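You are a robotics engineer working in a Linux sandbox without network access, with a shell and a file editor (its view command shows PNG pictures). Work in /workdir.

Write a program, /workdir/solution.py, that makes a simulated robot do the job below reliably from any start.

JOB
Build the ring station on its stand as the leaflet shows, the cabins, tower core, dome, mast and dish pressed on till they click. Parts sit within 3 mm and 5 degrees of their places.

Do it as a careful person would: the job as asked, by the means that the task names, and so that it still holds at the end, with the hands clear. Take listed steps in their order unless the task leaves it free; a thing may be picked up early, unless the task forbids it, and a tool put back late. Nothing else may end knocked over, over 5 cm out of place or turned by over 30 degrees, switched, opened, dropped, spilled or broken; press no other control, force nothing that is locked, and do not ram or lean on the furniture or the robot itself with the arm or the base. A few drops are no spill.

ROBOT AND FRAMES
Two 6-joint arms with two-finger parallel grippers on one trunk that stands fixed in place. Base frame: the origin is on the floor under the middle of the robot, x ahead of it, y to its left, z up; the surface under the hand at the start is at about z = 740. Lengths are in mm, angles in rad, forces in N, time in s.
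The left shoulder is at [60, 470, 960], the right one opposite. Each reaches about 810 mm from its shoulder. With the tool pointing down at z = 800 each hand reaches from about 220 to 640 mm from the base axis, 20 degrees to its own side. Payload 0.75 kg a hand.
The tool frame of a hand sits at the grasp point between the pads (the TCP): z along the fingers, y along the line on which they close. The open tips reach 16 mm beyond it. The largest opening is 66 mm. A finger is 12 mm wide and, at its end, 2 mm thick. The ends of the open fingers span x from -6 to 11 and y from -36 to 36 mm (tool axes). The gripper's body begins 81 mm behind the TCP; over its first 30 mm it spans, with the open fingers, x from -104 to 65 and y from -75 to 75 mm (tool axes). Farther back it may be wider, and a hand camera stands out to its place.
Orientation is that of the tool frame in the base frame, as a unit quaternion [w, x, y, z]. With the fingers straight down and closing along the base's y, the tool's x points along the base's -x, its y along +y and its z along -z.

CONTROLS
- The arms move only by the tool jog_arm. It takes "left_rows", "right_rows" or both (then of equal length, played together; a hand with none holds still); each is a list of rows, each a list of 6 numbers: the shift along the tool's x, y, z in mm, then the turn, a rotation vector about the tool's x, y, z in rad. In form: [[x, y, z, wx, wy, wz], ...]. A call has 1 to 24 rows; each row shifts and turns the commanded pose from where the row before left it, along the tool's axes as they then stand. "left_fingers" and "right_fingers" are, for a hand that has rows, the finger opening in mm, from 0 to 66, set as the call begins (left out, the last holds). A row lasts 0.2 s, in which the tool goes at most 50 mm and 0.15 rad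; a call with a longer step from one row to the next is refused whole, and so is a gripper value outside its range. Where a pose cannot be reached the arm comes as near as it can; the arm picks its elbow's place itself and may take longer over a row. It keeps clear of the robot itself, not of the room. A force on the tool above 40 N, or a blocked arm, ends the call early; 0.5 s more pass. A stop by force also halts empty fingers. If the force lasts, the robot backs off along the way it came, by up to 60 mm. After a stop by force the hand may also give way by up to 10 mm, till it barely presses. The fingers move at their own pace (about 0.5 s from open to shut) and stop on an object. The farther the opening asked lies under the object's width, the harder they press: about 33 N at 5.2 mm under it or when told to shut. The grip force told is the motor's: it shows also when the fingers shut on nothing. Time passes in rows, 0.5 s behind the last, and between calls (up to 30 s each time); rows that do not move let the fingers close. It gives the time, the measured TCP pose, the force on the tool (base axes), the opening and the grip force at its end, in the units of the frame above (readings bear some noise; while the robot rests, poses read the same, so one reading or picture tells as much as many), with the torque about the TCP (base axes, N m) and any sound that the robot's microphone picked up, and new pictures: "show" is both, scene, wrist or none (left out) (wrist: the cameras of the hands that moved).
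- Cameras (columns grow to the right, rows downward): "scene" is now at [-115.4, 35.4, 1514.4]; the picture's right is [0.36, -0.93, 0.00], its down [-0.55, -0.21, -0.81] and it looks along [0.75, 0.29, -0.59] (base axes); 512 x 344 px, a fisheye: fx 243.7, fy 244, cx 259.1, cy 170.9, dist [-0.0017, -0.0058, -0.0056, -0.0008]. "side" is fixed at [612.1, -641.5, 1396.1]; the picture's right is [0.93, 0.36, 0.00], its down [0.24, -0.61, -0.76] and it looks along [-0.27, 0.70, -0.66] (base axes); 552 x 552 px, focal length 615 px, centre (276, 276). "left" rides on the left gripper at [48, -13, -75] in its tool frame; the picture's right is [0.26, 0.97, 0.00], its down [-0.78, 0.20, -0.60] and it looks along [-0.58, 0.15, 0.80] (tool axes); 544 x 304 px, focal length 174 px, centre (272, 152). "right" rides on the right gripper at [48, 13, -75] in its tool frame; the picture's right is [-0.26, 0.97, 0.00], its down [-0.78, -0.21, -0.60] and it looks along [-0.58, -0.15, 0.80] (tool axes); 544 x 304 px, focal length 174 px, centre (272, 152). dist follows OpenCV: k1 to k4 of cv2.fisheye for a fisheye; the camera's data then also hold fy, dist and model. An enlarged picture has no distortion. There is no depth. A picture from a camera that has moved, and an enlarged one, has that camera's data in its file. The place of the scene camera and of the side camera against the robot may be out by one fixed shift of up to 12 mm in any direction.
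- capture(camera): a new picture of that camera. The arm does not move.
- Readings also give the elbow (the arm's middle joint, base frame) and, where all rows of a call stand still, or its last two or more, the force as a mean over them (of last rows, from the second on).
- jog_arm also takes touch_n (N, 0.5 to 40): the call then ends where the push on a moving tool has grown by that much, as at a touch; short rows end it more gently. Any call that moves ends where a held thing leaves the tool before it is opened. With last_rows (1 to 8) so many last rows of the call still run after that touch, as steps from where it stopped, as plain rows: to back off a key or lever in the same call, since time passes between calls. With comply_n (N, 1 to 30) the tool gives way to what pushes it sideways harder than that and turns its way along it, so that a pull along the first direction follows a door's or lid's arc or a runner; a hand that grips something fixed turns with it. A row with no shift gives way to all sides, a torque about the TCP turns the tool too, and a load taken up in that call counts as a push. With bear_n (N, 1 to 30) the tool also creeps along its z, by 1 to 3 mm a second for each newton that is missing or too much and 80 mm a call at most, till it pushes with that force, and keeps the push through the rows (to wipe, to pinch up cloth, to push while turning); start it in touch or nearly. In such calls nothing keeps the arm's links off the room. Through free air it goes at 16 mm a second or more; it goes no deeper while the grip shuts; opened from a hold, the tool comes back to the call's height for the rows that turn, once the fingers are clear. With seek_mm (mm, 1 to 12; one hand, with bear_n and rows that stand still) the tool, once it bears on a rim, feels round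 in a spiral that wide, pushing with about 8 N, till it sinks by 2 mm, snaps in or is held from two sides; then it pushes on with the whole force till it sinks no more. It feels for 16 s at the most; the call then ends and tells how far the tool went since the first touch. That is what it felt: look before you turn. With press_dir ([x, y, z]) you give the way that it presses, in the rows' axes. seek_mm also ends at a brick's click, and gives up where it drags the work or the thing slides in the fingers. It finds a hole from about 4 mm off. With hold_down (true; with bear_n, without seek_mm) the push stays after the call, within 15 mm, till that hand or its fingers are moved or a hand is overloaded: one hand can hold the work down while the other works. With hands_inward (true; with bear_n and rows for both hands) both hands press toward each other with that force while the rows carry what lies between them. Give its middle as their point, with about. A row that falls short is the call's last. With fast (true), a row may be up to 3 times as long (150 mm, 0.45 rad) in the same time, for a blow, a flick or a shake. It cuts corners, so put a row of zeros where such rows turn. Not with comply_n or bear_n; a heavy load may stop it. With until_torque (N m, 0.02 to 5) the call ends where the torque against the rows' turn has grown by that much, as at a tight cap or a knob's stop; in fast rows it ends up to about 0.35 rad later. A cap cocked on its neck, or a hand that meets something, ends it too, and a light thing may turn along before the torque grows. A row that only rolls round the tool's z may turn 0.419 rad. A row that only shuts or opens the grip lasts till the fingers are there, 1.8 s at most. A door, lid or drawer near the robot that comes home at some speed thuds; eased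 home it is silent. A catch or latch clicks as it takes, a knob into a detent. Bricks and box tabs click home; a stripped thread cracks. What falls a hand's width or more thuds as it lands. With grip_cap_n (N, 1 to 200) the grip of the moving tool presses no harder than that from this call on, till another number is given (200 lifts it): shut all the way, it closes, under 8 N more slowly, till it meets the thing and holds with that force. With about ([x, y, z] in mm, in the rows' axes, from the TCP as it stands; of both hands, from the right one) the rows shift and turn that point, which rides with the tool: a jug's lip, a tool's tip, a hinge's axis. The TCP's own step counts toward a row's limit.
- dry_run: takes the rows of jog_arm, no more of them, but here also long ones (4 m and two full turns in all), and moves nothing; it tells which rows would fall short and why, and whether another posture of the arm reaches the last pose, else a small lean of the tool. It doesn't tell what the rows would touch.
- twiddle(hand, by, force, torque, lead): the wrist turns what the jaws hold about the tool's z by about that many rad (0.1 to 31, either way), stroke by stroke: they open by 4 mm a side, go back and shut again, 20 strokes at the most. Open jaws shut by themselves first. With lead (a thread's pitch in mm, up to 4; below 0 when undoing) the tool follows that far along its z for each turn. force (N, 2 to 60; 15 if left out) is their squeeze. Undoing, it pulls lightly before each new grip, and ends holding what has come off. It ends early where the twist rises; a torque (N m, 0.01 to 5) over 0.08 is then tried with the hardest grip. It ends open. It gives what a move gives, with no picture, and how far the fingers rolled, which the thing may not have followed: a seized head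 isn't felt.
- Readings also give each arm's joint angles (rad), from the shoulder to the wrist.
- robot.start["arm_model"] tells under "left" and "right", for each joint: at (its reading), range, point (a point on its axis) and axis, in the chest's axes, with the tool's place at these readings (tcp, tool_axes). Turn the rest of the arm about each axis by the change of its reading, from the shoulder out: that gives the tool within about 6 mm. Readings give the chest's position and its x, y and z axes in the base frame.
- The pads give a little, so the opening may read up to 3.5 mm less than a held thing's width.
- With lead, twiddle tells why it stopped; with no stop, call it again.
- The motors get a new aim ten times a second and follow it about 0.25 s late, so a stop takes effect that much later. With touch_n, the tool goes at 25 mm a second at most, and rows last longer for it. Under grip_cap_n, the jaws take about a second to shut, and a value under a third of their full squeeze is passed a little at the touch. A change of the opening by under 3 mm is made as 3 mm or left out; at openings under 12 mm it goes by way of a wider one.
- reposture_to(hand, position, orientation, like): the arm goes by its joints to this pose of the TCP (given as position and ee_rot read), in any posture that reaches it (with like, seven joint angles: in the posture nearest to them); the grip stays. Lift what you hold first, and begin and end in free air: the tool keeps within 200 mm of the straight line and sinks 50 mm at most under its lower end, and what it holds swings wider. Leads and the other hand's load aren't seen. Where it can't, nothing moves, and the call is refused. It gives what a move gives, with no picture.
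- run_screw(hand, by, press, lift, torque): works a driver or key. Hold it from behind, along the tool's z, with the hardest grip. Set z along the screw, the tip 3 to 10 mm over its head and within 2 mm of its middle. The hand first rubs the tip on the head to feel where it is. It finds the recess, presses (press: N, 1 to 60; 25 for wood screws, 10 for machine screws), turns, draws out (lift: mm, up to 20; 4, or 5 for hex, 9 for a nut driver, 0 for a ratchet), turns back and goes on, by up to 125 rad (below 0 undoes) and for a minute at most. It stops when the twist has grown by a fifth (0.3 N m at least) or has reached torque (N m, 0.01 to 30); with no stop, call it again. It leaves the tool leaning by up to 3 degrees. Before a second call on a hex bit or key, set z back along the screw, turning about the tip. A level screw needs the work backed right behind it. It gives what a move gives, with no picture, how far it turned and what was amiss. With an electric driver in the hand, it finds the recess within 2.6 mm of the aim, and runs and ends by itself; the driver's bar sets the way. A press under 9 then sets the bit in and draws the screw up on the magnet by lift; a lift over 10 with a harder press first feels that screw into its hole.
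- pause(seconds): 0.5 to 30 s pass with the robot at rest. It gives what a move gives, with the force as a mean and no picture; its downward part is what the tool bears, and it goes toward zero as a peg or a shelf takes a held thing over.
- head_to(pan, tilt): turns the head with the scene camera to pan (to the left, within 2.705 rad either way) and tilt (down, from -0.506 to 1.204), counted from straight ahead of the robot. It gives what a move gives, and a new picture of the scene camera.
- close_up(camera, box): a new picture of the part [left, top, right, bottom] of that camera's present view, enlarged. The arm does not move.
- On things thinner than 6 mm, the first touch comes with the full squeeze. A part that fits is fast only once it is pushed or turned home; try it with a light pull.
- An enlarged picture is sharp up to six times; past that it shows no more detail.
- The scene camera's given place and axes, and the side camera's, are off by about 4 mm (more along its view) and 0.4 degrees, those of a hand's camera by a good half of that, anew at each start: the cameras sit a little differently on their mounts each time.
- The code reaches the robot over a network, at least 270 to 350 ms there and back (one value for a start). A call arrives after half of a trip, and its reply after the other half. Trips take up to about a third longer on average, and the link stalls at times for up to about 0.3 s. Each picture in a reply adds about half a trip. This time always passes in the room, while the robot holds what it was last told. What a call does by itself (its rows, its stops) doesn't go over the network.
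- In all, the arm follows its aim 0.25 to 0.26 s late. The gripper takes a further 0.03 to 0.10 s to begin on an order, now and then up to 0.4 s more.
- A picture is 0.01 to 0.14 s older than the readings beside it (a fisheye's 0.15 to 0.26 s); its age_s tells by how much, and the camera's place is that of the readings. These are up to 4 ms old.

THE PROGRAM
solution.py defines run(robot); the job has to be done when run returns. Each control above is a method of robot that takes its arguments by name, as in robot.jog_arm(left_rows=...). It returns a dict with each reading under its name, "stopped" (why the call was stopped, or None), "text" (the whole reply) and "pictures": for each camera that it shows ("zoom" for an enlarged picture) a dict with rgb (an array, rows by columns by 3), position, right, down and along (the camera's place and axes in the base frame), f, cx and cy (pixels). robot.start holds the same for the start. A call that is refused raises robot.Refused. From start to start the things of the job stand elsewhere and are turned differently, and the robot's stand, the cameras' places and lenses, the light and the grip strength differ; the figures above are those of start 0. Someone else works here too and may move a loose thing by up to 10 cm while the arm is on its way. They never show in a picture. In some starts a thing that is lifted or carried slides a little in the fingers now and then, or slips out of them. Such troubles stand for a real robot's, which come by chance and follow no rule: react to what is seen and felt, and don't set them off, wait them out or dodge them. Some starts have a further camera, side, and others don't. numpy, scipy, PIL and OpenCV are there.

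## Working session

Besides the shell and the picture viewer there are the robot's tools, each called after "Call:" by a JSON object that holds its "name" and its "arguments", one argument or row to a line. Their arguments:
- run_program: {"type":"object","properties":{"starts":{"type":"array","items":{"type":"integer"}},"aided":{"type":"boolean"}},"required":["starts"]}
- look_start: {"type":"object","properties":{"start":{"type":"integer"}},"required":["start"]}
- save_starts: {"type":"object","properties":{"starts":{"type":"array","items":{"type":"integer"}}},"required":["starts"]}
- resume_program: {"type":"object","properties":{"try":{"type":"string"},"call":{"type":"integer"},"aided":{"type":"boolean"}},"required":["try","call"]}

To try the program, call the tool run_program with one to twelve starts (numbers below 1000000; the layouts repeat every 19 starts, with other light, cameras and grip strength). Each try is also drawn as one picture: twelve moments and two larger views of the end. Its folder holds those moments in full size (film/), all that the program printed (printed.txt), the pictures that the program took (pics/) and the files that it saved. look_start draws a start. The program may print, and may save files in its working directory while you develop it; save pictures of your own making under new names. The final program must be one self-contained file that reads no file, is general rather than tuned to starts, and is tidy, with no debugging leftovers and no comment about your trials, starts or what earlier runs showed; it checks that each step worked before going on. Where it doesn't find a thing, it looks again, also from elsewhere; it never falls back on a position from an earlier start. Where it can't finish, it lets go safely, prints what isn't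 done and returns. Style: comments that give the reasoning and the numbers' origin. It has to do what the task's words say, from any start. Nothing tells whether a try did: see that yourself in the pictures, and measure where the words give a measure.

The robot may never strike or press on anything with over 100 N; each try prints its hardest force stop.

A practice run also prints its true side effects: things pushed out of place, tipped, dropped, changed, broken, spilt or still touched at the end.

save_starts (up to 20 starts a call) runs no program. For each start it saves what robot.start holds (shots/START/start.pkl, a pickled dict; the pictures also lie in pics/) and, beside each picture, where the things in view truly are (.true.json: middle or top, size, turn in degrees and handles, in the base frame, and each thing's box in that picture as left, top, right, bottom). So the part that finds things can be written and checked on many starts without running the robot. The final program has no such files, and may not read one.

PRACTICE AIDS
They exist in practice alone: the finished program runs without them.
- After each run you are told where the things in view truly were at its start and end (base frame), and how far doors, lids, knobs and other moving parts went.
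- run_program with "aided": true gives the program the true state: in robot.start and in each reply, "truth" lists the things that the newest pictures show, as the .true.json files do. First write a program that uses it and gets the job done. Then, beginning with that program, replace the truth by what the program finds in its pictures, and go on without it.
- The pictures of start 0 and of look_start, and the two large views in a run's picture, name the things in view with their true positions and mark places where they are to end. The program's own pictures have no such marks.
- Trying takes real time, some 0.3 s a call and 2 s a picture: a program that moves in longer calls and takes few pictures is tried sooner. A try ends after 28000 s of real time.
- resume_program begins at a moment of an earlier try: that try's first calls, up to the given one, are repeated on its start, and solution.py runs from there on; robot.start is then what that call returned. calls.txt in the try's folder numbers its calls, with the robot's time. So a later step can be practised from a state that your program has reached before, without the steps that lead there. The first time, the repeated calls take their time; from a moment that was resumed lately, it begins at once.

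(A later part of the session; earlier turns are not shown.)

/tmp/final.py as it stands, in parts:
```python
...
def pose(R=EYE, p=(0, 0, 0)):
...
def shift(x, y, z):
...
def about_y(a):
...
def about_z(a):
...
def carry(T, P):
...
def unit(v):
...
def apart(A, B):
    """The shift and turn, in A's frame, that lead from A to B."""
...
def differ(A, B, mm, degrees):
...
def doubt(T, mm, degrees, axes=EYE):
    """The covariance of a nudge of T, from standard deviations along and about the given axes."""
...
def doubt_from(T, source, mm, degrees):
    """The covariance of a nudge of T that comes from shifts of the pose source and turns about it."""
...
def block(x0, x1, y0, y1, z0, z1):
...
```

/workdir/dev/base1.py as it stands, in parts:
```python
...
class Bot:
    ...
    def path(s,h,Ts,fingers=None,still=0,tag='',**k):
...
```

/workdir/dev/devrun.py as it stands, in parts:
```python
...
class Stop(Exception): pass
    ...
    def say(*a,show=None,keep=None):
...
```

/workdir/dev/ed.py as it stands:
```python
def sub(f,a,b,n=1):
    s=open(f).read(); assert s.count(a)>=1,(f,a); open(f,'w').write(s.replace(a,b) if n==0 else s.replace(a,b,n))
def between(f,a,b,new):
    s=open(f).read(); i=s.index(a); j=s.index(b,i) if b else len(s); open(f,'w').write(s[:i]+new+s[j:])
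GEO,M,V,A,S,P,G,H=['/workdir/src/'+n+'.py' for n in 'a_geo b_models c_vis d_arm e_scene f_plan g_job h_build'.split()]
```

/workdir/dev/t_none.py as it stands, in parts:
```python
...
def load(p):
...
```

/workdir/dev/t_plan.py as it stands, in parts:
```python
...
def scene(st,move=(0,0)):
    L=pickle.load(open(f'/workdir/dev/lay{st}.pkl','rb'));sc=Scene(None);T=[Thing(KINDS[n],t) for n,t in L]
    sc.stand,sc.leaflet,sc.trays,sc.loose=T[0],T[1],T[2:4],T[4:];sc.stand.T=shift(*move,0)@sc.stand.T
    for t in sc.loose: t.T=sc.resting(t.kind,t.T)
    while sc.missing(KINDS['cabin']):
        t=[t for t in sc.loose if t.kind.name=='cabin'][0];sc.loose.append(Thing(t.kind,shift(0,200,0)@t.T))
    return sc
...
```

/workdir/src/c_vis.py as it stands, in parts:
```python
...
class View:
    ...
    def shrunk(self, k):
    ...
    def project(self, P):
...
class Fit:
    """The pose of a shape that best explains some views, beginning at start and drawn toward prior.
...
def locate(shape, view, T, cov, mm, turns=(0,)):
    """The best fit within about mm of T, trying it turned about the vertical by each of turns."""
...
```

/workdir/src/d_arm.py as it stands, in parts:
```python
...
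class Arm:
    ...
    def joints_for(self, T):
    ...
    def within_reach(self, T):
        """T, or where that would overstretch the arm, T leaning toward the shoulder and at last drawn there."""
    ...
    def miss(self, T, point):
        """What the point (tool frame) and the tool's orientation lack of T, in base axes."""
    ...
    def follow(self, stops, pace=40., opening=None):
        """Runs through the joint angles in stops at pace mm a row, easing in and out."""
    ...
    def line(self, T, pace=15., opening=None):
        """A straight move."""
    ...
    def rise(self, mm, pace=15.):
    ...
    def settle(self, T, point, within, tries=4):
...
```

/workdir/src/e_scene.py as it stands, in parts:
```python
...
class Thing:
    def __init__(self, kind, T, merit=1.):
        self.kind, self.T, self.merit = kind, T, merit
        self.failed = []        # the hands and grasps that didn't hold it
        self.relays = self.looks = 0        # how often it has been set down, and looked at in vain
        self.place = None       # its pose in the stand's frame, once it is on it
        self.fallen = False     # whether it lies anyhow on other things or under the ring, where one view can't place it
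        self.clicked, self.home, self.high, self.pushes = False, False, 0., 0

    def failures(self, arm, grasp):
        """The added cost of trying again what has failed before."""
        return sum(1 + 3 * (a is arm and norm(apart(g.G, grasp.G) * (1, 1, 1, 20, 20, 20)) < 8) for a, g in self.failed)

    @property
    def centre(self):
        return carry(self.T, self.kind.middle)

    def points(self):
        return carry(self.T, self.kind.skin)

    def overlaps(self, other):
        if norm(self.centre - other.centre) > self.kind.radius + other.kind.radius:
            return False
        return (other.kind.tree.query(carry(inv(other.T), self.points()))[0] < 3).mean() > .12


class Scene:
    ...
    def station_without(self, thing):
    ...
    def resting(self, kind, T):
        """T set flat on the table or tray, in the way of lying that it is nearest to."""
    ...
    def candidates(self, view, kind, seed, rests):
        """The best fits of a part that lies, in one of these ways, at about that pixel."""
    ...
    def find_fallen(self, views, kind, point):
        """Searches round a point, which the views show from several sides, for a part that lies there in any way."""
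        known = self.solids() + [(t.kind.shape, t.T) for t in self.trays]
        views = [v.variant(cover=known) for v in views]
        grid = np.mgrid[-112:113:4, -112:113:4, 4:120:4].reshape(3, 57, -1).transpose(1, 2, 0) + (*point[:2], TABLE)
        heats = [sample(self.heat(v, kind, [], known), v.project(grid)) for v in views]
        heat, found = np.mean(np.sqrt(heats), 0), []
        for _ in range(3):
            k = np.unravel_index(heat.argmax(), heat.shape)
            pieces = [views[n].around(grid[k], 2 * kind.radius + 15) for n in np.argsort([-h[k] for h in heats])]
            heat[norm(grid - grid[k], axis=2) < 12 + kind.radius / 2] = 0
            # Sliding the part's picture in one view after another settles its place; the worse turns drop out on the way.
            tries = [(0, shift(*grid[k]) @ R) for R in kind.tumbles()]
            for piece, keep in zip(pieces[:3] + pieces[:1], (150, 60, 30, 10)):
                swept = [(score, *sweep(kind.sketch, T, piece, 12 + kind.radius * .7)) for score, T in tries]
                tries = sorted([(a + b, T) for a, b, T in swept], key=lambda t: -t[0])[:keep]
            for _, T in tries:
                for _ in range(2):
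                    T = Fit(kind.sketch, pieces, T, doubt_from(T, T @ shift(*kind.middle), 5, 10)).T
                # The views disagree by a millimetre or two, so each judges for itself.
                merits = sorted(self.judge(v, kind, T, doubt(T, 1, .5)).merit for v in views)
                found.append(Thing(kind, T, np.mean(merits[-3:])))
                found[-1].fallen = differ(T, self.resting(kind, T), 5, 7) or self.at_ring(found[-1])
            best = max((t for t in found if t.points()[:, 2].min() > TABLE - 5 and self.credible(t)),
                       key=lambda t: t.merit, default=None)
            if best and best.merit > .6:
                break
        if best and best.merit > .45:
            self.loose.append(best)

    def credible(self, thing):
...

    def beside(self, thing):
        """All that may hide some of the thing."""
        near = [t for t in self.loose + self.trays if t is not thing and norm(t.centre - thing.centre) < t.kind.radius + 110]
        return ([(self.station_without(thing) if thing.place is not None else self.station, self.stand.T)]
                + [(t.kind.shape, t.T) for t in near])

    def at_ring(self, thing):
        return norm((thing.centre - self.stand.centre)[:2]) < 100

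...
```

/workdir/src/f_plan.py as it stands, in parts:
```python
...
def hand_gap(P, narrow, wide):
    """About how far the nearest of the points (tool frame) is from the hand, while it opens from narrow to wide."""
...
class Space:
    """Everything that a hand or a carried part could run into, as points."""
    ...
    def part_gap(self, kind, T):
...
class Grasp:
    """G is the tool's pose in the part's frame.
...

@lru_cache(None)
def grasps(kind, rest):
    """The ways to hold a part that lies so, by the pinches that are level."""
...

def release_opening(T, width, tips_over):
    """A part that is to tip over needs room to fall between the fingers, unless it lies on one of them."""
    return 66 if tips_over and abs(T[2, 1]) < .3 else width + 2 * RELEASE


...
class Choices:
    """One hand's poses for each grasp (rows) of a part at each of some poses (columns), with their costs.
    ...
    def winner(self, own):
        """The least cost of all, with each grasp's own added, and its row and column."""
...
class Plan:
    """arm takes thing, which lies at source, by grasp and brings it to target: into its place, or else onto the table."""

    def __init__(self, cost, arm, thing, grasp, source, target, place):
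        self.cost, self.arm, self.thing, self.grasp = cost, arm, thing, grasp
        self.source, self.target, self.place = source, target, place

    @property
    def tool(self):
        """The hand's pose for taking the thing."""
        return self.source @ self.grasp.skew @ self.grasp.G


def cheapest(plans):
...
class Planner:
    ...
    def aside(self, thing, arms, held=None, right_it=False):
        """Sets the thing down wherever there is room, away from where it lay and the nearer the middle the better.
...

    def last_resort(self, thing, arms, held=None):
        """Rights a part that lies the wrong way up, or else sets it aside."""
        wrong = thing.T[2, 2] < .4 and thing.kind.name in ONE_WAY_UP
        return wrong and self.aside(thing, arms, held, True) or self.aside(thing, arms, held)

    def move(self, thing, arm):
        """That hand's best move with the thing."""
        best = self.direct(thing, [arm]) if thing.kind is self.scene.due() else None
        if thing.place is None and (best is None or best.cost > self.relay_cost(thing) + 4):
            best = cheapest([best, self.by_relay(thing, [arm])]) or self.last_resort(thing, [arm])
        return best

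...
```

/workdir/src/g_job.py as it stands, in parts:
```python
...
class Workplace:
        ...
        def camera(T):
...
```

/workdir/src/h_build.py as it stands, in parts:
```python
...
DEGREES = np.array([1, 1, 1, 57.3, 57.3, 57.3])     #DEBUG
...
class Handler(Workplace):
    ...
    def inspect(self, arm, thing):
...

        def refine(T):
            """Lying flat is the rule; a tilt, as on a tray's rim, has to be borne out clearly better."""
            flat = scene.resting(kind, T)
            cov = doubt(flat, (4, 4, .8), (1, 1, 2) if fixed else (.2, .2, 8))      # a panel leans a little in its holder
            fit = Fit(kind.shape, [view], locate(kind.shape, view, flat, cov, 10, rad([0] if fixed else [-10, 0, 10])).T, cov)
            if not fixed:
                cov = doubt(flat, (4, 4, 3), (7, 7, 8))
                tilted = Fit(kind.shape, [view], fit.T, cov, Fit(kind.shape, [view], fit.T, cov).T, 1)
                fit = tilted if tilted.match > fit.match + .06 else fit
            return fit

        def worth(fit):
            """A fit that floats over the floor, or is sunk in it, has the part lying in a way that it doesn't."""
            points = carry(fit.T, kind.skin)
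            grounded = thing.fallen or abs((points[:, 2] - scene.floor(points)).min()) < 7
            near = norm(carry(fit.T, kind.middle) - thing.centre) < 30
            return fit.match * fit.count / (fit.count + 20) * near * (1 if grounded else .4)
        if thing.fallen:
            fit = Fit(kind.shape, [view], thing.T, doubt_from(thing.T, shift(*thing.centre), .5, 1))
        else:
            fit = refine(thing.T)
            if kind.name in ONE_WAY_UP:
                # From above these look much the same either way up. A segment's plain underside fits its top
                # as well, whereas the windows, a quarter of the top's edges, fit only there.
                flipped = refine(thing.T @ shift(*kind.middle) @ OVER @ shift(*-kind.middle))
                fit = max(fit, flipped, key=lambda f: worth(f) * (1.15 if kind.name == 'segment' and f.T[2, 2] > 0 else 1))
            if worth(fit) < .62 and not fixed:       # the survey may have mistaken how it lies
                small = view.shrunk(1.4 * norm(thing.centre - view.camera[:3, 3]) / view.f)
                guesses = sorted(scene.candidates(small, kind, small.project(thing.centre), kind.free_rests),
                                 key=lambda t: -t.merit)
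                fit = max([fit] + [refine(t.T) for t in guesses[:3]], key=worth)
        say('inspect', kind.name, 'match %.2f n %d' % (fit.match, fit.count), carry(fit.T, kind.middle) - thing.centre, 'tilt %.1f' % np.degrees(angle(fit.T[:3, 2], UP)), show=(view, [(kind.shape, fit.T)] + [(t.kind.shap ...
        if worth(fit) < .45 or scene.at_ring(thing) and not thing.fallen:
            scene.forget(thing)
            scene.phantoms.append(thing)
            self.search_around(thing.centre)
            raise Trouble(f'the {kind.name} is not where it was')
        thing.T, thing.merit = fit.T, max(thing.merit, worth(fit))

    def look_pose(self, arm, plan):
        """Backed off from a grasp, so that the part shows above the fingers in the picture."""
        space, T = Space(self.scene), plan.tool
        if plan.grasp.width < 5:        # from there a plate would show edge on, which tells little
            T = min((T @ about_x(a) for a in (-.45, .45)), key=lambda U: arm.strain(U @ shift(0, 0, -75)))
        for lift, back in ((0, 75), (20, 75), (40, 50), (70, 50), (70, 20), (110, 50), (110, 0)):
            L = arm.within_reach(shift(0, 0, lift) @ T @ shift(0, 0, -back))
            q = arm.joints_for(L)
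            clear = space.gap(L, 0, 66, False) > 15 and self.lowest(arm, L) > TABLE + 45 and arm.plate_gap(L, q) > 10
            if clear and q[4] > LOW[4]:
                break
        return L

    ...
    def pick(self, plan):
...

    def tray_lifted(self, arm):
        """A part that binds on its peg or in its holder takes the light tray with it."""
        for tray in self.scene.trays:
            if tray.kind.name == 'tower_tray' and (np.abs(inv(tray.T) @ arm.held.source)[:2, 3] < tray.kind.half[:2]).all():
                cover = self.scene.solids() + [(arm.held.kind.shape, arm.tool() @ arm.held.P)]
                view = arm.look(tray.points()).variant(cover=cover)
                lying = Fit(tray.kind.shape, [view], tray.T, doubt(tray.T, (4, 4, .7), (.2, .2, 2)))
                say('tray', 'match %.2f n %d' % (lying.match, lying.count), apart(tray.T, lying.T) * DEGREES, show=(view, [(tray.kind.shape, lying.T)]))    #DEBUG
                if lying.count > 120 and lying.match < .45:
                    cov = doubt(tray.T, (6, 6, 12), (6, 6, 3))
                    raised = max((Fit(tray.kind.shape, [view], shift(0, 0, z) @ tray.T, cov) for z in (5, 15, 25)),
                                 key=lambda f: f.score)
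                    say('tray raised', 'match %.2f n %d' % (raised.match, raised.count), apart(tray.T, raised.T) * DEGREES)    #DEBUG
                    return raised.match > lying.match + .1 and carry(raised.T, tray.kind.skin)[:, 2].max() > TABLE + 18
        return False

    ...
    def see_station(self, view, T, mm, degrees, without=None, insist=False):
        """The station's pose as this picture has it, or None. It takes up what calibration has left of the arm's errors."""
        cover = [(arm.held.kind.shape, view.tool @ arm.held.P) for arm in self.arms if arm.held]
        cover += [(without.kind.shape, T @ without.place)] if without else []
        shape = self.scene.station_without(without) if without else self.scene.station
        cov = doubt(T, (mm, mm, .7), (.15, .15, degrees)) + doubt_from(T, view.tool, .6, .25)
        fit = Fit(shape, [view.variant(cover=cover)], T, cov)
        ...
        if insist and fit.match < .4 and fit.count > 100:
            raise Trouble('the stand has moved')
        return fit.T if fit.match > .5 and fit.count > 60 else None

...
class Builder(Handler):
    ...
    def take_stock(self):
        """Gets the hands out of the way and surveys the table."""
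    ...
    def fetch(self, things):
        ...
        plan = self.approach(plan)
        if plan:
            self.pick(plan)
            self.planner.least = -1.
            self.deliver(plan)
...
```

```bash
cd /workdir; python3 - <<'EOF'
import sys; sys.path.insert(0,'/workdir/dev')
from ed import *
# --- inspect: end for end
between(H,"        def refine(T):\n","        def worth(fit):",'''        def refine(T):
            """Lying flat is the rule; a tilt, as on a tray's rim, has to be borne out clearly better."""
            if thing.fallen:
                return Fit(kind.shape, [view], T, doubt_from(T, T @ shift(*kind.middle), .5, 1))
            flat = scene.resting(kind, T)
            cov = doubt(flat, (4, 4, .8), (1, 1, 2) if fixed else (.2, .2, 8))      # a panel leans a little in its holder
            fit = Fit(kind.shape, [view], locate(kind.shape, view, flat, cov, 10, rad([0] if fixed else [-10, 0, 10])).T, cov)
            if not fixed:
                cov = doubt(flat, (4, 4, 3), (7, 7, 8))
                tilted = Fit(kind.shape, [view], fit.T, cov, Fit(kind.shape, [view], fit.T, cov).T, 1)
                fit = tilted if tilted.match > fit.match + .06 else fit
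            return fit

''')
between(H,"        if thing.fallen:\n            fit = Fit(kind.shape, [view], thing.T, doubt_from","        say('inspect'",'''        fit = refine(thing.T)
        if worth(fit) < .62 and not fixed and not thing.fallen:       # the survey may have mistaken how it lies
            small = view.shrunk(1.4 * norm(thing.centre - view.camera[:3, 3]) / view.f)
            guesses = scene.candidates(small, kind, small.project(thing.centre), kind.free_rests)
            fit = max([fit] + [refine(t.T) for t in sorted(guesses, key=lambda t: -t.merit)[:3]], key=worth)
        if kind.name == 'core' or kind.name in ONE_WAY_UP and not thing.fallen:
            # These look much the same when turned over, the core about the middle of its barrel. A segment's plain
            # underside fits its top as well, whereas the windows, a quarter of the top's edges, fit only there.
            pivot = shift(0, 0, 22) if kind.name == 'core' else shift(*kind.middle)
            flipped = refine(fit.T @ pivot @ OVER @ inv(pivot))
            fit = max(fit, flipped, key=lambda f: worth(f) * (1.15 if kind.name == 'segment' and f.T[2, 2] > 0 else 1))
''')
# --- station threshold
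sub(H,"        return fit.T if fit.match > .5 and fit.count > 60 else None",
"        # Shut fingers can hide nine tenths of it; the few edges left then have to match all the better.\n        return fit.T if fit.match > .5 and fit.count > 60 or fit.match > .62 and fit.count > 35 else None")
# --- a panel screens a little more than itself
between(S,"    def beside(self, thing):","    def at_ring",'''    def beside(self, thing):
        """All that may hide some of the thing. A panel leans in its holder, so it counts as 4 mm larger all round."""
        near = [t for t in self.loose + self.trays if t is not thing and norm(t.centre - thing.centre) < t.kind.radius + 110]
        return ([(self.station_without(thing) if thing.place is not None else self.station, self.stand.T)]
                + [(block(-20, 20, -5.5, 5.5, 16, 80) if t.kind.name == 'panel' else t.kind.shape, t.T) for t in near])

''')
# --- fallen fit must stay in the searched region
sub(S,'''            best = max((t for t in found if t.points()[:, 2].min() > TABLE - 5 and self.credible(t)),
                       key=lambda t: t.merit, default=None)''','''            found = [t for t in found if norm(t.centre - point) < 200 and t.points()[:, 2].min() > TABLE - 5 and self.credible(t)]
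            best = max(found, key=lambda t: t.merit, default=None)''')
# --- skewed grasps fail alike
between(S,"    def failures(self, arm, grasp):","    @property",'''    def failures(self, arm, grasp):
        """The added cost of trying again what has failed before. A part that didn't swing for one grasp won't for another."""
        def alike(a, g):
            same = a is arm and norm(apart(g.G, grasp.G) * (1, 1, 1, 20, 20, 20)) < 8
            return same or all(differ(skew, pose(), 99, 15) for skew in (g.skew, grasp.skew))
        return sum(1 + 3 * alike(a, g) for a, g in self.failed)

''')
# --- dragging
between(P,"@lru_cache(None)\ndef presses(kind):","def release_opening",'''def tips_on(lean):
    """The tool's pose with the fingertips on the origin: by their ends or, leaning, by their lower corners."""
    return DOWN @ about_y(lean) @ shift(*np.sign(lean) * np.array([4., 0, 0]) - TIP)


@lru_cache(None)
def presses(kind):
    """The ways to set the fingertips on top of a part that stands as built."""
    height, opening = kind.top
    options = [Grasp(shift(0, 0, height) @ tips_on(lean), opening, 4 * lean * lean) for lean in rad(np.arange(-48, 49, 8))]
    return [g for g in options if hand_gap(carry(inv(shift(0, 0, 2) @ g.G), kind.skin), opening, opening) > 0]


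''')
between(P,"    def last_resort(self","    def move(self",'''    def dragging(self, thing, arms):
        """A part that is too far off to be gripped can still be drawn nearer, by the shut fingertips set on its top."""
        kind, space, points, tops, plans = thing.kind, Space(self.scene, thing), thing.points(), [], []
        for middle in (carry(thing.T @ spin, pinch[0]) for spin in kind.spins[::6] for pinch in kind.pinches):
            under = points[norm((points - middle)[:, :2], axis=1) < 3, 2]
            tops += [(*middle[:2], under.max())] if len(under) else []
        poses = np.array([shift(*top) @ about_z(k * PI / 12) for top in tops for k in range(24)])
        options = [Grasp(tips_on(lean), 0, 0) for lean in rad([-54, -46, -38, 38, 46, 54])]
        for arm in arms:
            home = (arm.shoulder - thing.centre) * (1, 1, 0)
            steps = [shift(*mm * unit(home)) for mm in range(10, 71, 10)]
            free = next((k for k, step in enumerate(steps) if space.part_gap(kind, step @ thing.T) < 4), len(steps))
            if free > 1 and min(norm((a.shoulder - thing.centre)[:2]) for a in self.arms) > 650:      # nearer, all parts are in reach
                cost, b, k = Choices(arm, space, options, poses, .5, picking=True).winner([30] * len(options))
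                plans.append(Plan(cost, arm, thing, options[b], poses[k], steps[free - 1] @ poses[k], None))
        return cheapest(plans)

    def last_resort(self, thing, arms, held=None):
        """Rights a part that lies the wrong way up, or else sets it aside, or at least draws it nearer."""
        wrong = thing.T[2, 2] < .4 and thing.kind.name in ONE_WAY_UP
        plan = wrong and self.aside(thing, arms, held, True) or self.aside(thing, arms, held)
        return plan if plan or held else self.dragging(thing, arms)

''')
sub(P,'''    """arm takes thing, which lies at source, by grasp and brings it to target: into its place, or else onto the table."""
''','''    """arm takes thing, which lies at source, by grasp and brings it to target: into its place, or else onto the table.

    A grasp of no width drags the thing instead; source and target are then those of the spot that it touches."""
''')
sub(H,"        if plan.grasp.width < 5:        # from","        if 0 < plan.grasp.width < 5:        # from")
sub(H,"    def tray_lifted(self, arm):",'''    def drag(self, plan):
        """Stretched out, the arm gives about 2 mm to the newton; each try aims a little deeper into the part's top."""
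        arm, thing, T, way = plan.arm, plan.thing, plan.tool, (plan.target - plan.source)[:3, 3]
        thing.relays += 1
        arm.line(arm.within_reach(shift(0, 0, 20) @ T), 15, opening=0)
        arm.settle(shift(0, 0, 6) @ T, TIP, (1.2, 1.2, 2, .03, .03, .03), 3)
        depth = min(3 + thing.relays, 8) * UP
        arm.follow([arm.joints_for(shift(*share * way - depth) @ T) for share in np.linspace(0, 1, 6)], 4)
        say('dragged', way, arm.miss(shift(*way) @ T, TIP) * DEGREES, arm.force)    #DEBUG
        arm.rise(45, 12)
        thing.T = shift(*way) @ thing.T

    def tray_lifted(self, arm):''')
sub(H,'''        if plan:
            self.pick(plan)
''','''        if plan and not plan.grasp.width:
            self.drag(plan)
            self.take_stock()
        elif plan:
            self.pick(plan)
''')
EOF
cd dev; cat > t_far2.py <<'EOF'
from dv import *
import devrun
from h_build import *
b=pickle.load(open('/workdir/runs/046_start40/ck233.pkl','rb'))
t=[t for t in b.scene.loose if t.kind is b.scene.due()][0];pl=b.planner
T0=t.T.copy()
for d in (0,15,30,45,60):
    row=[]
    for a in range(0,360,45):
        c=carry(T0,t.kind.middle);u=unit((c-b.arms[0].shoulder)*(1,1,0))
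        t.T=shift(*c+u*d)@about_z(rad(a))@shift(*-c)@T0
        t0=time.time();p=pl.plan([t])
        row.append('-' if p is None else '%s%.0f'%('D' if not p.grasp.width else 'g',p.cost))
    print(round(norm((t.centre-b.arms[0].shoulder)[:2])),row,'%.1fs'%(time.time()-t0))
EOF
python3 t_far2.py
```

```text
722 ['D32', 'g15', 'g10', 'D33', 'g16', 'g11', 'D31', 'D33'] 2.3s
737 ['D33', 'D32', 'g14', 'D36', 'D33', 'g15', 'D32', 'D35'] 2.3s
752 ['D36', 'D33', 'g19', '-', 'D36', 'g21', 'D34', '-'] 2.3s
767 ['-', 'D35', '-', '-', '-', 'D35', '-', '-'] 2.3s
782 ['-', '-', '-', '-', '-', '-', '-', '-'] 2.3s
```

```bash
cd /workdir; cat > solution.py <<'EOF'
import sys; sys.path[:0]=['/workdir/src','/workdir/dev']
import devrun
def run(robot): devrun.run(robot,most=4,resume='/workdir/runs/046_start40/ck233.pkl',stop=lambda b,n:len(b.scene.built)>=4)
EOF
```

```text
(no output)
```

Call:
{"name": "resume_program", "arguments": {
  "try": "046_start40",
  "call": 233
}}

```text
start 40: the program ran to its end; ended at 588 s after 116 calls; force stops 0; side effects: none; picture: runs/047_start40/film.png
truly, at the start (base frame, mm): station stand middle [506.0, -56.0, 773.0], turned -89.0 degrees; ring segment middle [665.0, 270.0, 745.0], turned 109.0 degrees; cabin middle [588.0, 127.0, 754.0], turned -90.0 degrees; ring segment middle [534.0, 241.0, 750.0], turned -90.0 degrees; cabin middle [524.0, 127.0, 754.0], turned -90.0 degrees; ring segment middle [476.0, 241.0, 750.0], turned -90.0 degrees; cabin middle [458.0, 145.0, 754.0], turned 95.0 degrees; ring segment middle [418.0, 240.0, 750.0], turned -90.0 degrees; cabin middle [383.0, 129.0, 754.0], turned -10.0 degrees; deck ring middle [515.0, -299.0, 750.0], turned 138.0 degrees; solar panel middle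 [596.0, -239.0, 785.0], turned -93.0 degrees; solar panel middle [591.0, -329.0, 785.0], turned -93.0 degrees; tower core middle [501.0, -207.0, 759.0], turned -123.0 degrees; dome middle [431.0, -216.0, 756.0], turned -93.0 degrees; mast middle [449.0, -329.0, 751.0], turned -76.0 degrees; radar dish middle [393.0, -337.0, 754.0], turned -8.0 degrees
truly, at the end (base frame, mm): station stand middle [505.0, -55.0, 773.0], turned -89.0 degrees; ring segment middle [557.0, -106.0, 793.0], turned -134.0 degrees; cabin middle [588.0, 127.0, 754.0], turned -90.0 degrees; ring segment middle [556.0, -4.0, 793.0], turned -44.0 degrees; cabin middle [524.0, 127.0, 754.0], turned -90.0 degrees; ring segment middle [454.0, -5.0, 793.0], turned 46.0 degrees; cabin middle [458.0, 145.0, 754.0], turned 95.0 degrees; ring segment middle [455.0, -107.0, 793.0], turned 136.0 degrees; cabin middle [383.0, 129.0, 754.0], turned -10.0 degrees; deck ring middle [515.0, -299.0, 750.0], turned 138.0 degrees; solar panel middle [596.0, -239.0, 785.0], turned -93.0 degrees; solar panel middle [591.0, -329.0, 785.0], turned -93.0 degrees; tower core middle [501.0, -207.0, 759.0], turned -123.0 degrees; dome middle [431.0, -216.0, 756.0], turned -93.0 degrees; mast middle [449.0, -329.0, 751.0], turned -76.0 degrees; radar dish middle [393.0, -337.0, 754.0], turned -8.0 degrees
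```

```bash
cd /workdir; python3 lg.py 047 0 2000 'inspect|TROUBLE|pick|dragged|placed|checkpoint|Error|File|set down|gripped' | cut -c1-200
```

```text
233 == checkpoint segment 3 cpu 1
240 inspect segment match 0.95 n 490 [-0.06 -0.03 0.2] tilt 0.1
244 dragged [-66.9 20.59 0.] [0.83 1.17 5.42 -0.24 0.09 0.41] [10.7 -3.6 -6.2]
264 placed segment match 0.95 n 846 [-0.13 0.16 0.21 0.28 0.05 0.33]
264 placed segment match 0.93 n 495 [-0.08 -0.14 0.28 -0.07 -0.91 -0.06]
264 placed segment match 0.91 n 663 [-0.13 -0.19 0.44 -0.25 -0.98 -0.28]
264 == checkpoint segment 3 cpu 7
270 inspect segment match 0.95 n 449 [-0.01 0.01 0.54] tilt 0.2
270 pick left segment cost 15.9 lean 35 width 17 skew [0. 0. 34.38] [716. 245.71 744.53] relay
280 gripped 16.6
293 set down segment [0.9 -0.19 -0.4 0.3 0.07 0.35]
295 == checkpoint segment 3 cpu 10
302 inspect segment match 0.97 n 414 [-0.01 0.07 -0.03] tilt 0.2
302 pick right segment cost 1.2 lean 21 width 17 skew [0. 0. 0.] [384.21 -119.22 742.91] 
310 gripped 16.4
339 placed segment match 0.94 n 448 [-0.37 0.08 1.04 -0.02 -0.28 -0.06]
349 placed segment match 0.91 n 779 [-0.08 -0.04 0.2 0.1 -0.28 0.04]
349 placed segment match 0.93 n 838 [0.02 0.13 0.24 0.09 -0.77 0.32]
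349 placed segment match 0.94 n 646 [-0.04 -0.15 0.28 -0.09 -0.85 -0.07]
349 placed segment match 0.92 n 703 [0.03 -0.23 0.35 -0.12 -1.07 -0.13]
349 == checkpoint cabin 4 cpu 14
```

```bash
cd /workdir; cat > solution.py <<'EOF'
import sys; sys.path[:0]=['/workdir/src','/workdir/dev']
import devrun
def run(robot): devrun.run(robot,most=12)
EOF
cd dev; timeout 500 python3 fake.py 5 15 2>&1 | tail -3; grep -c . /tmp/fake/log.txt; grep 'TROUBLE\|Error' /tmp/fake/log.txt | head
```

```text
860
 149.4 #84 TROUBLE something keeps the hand from the segment
 238.8 #143 TROUBLE something keeps the hand from the segment
 289.0 #169 TROUBLE something keeps the hand from the segment
```

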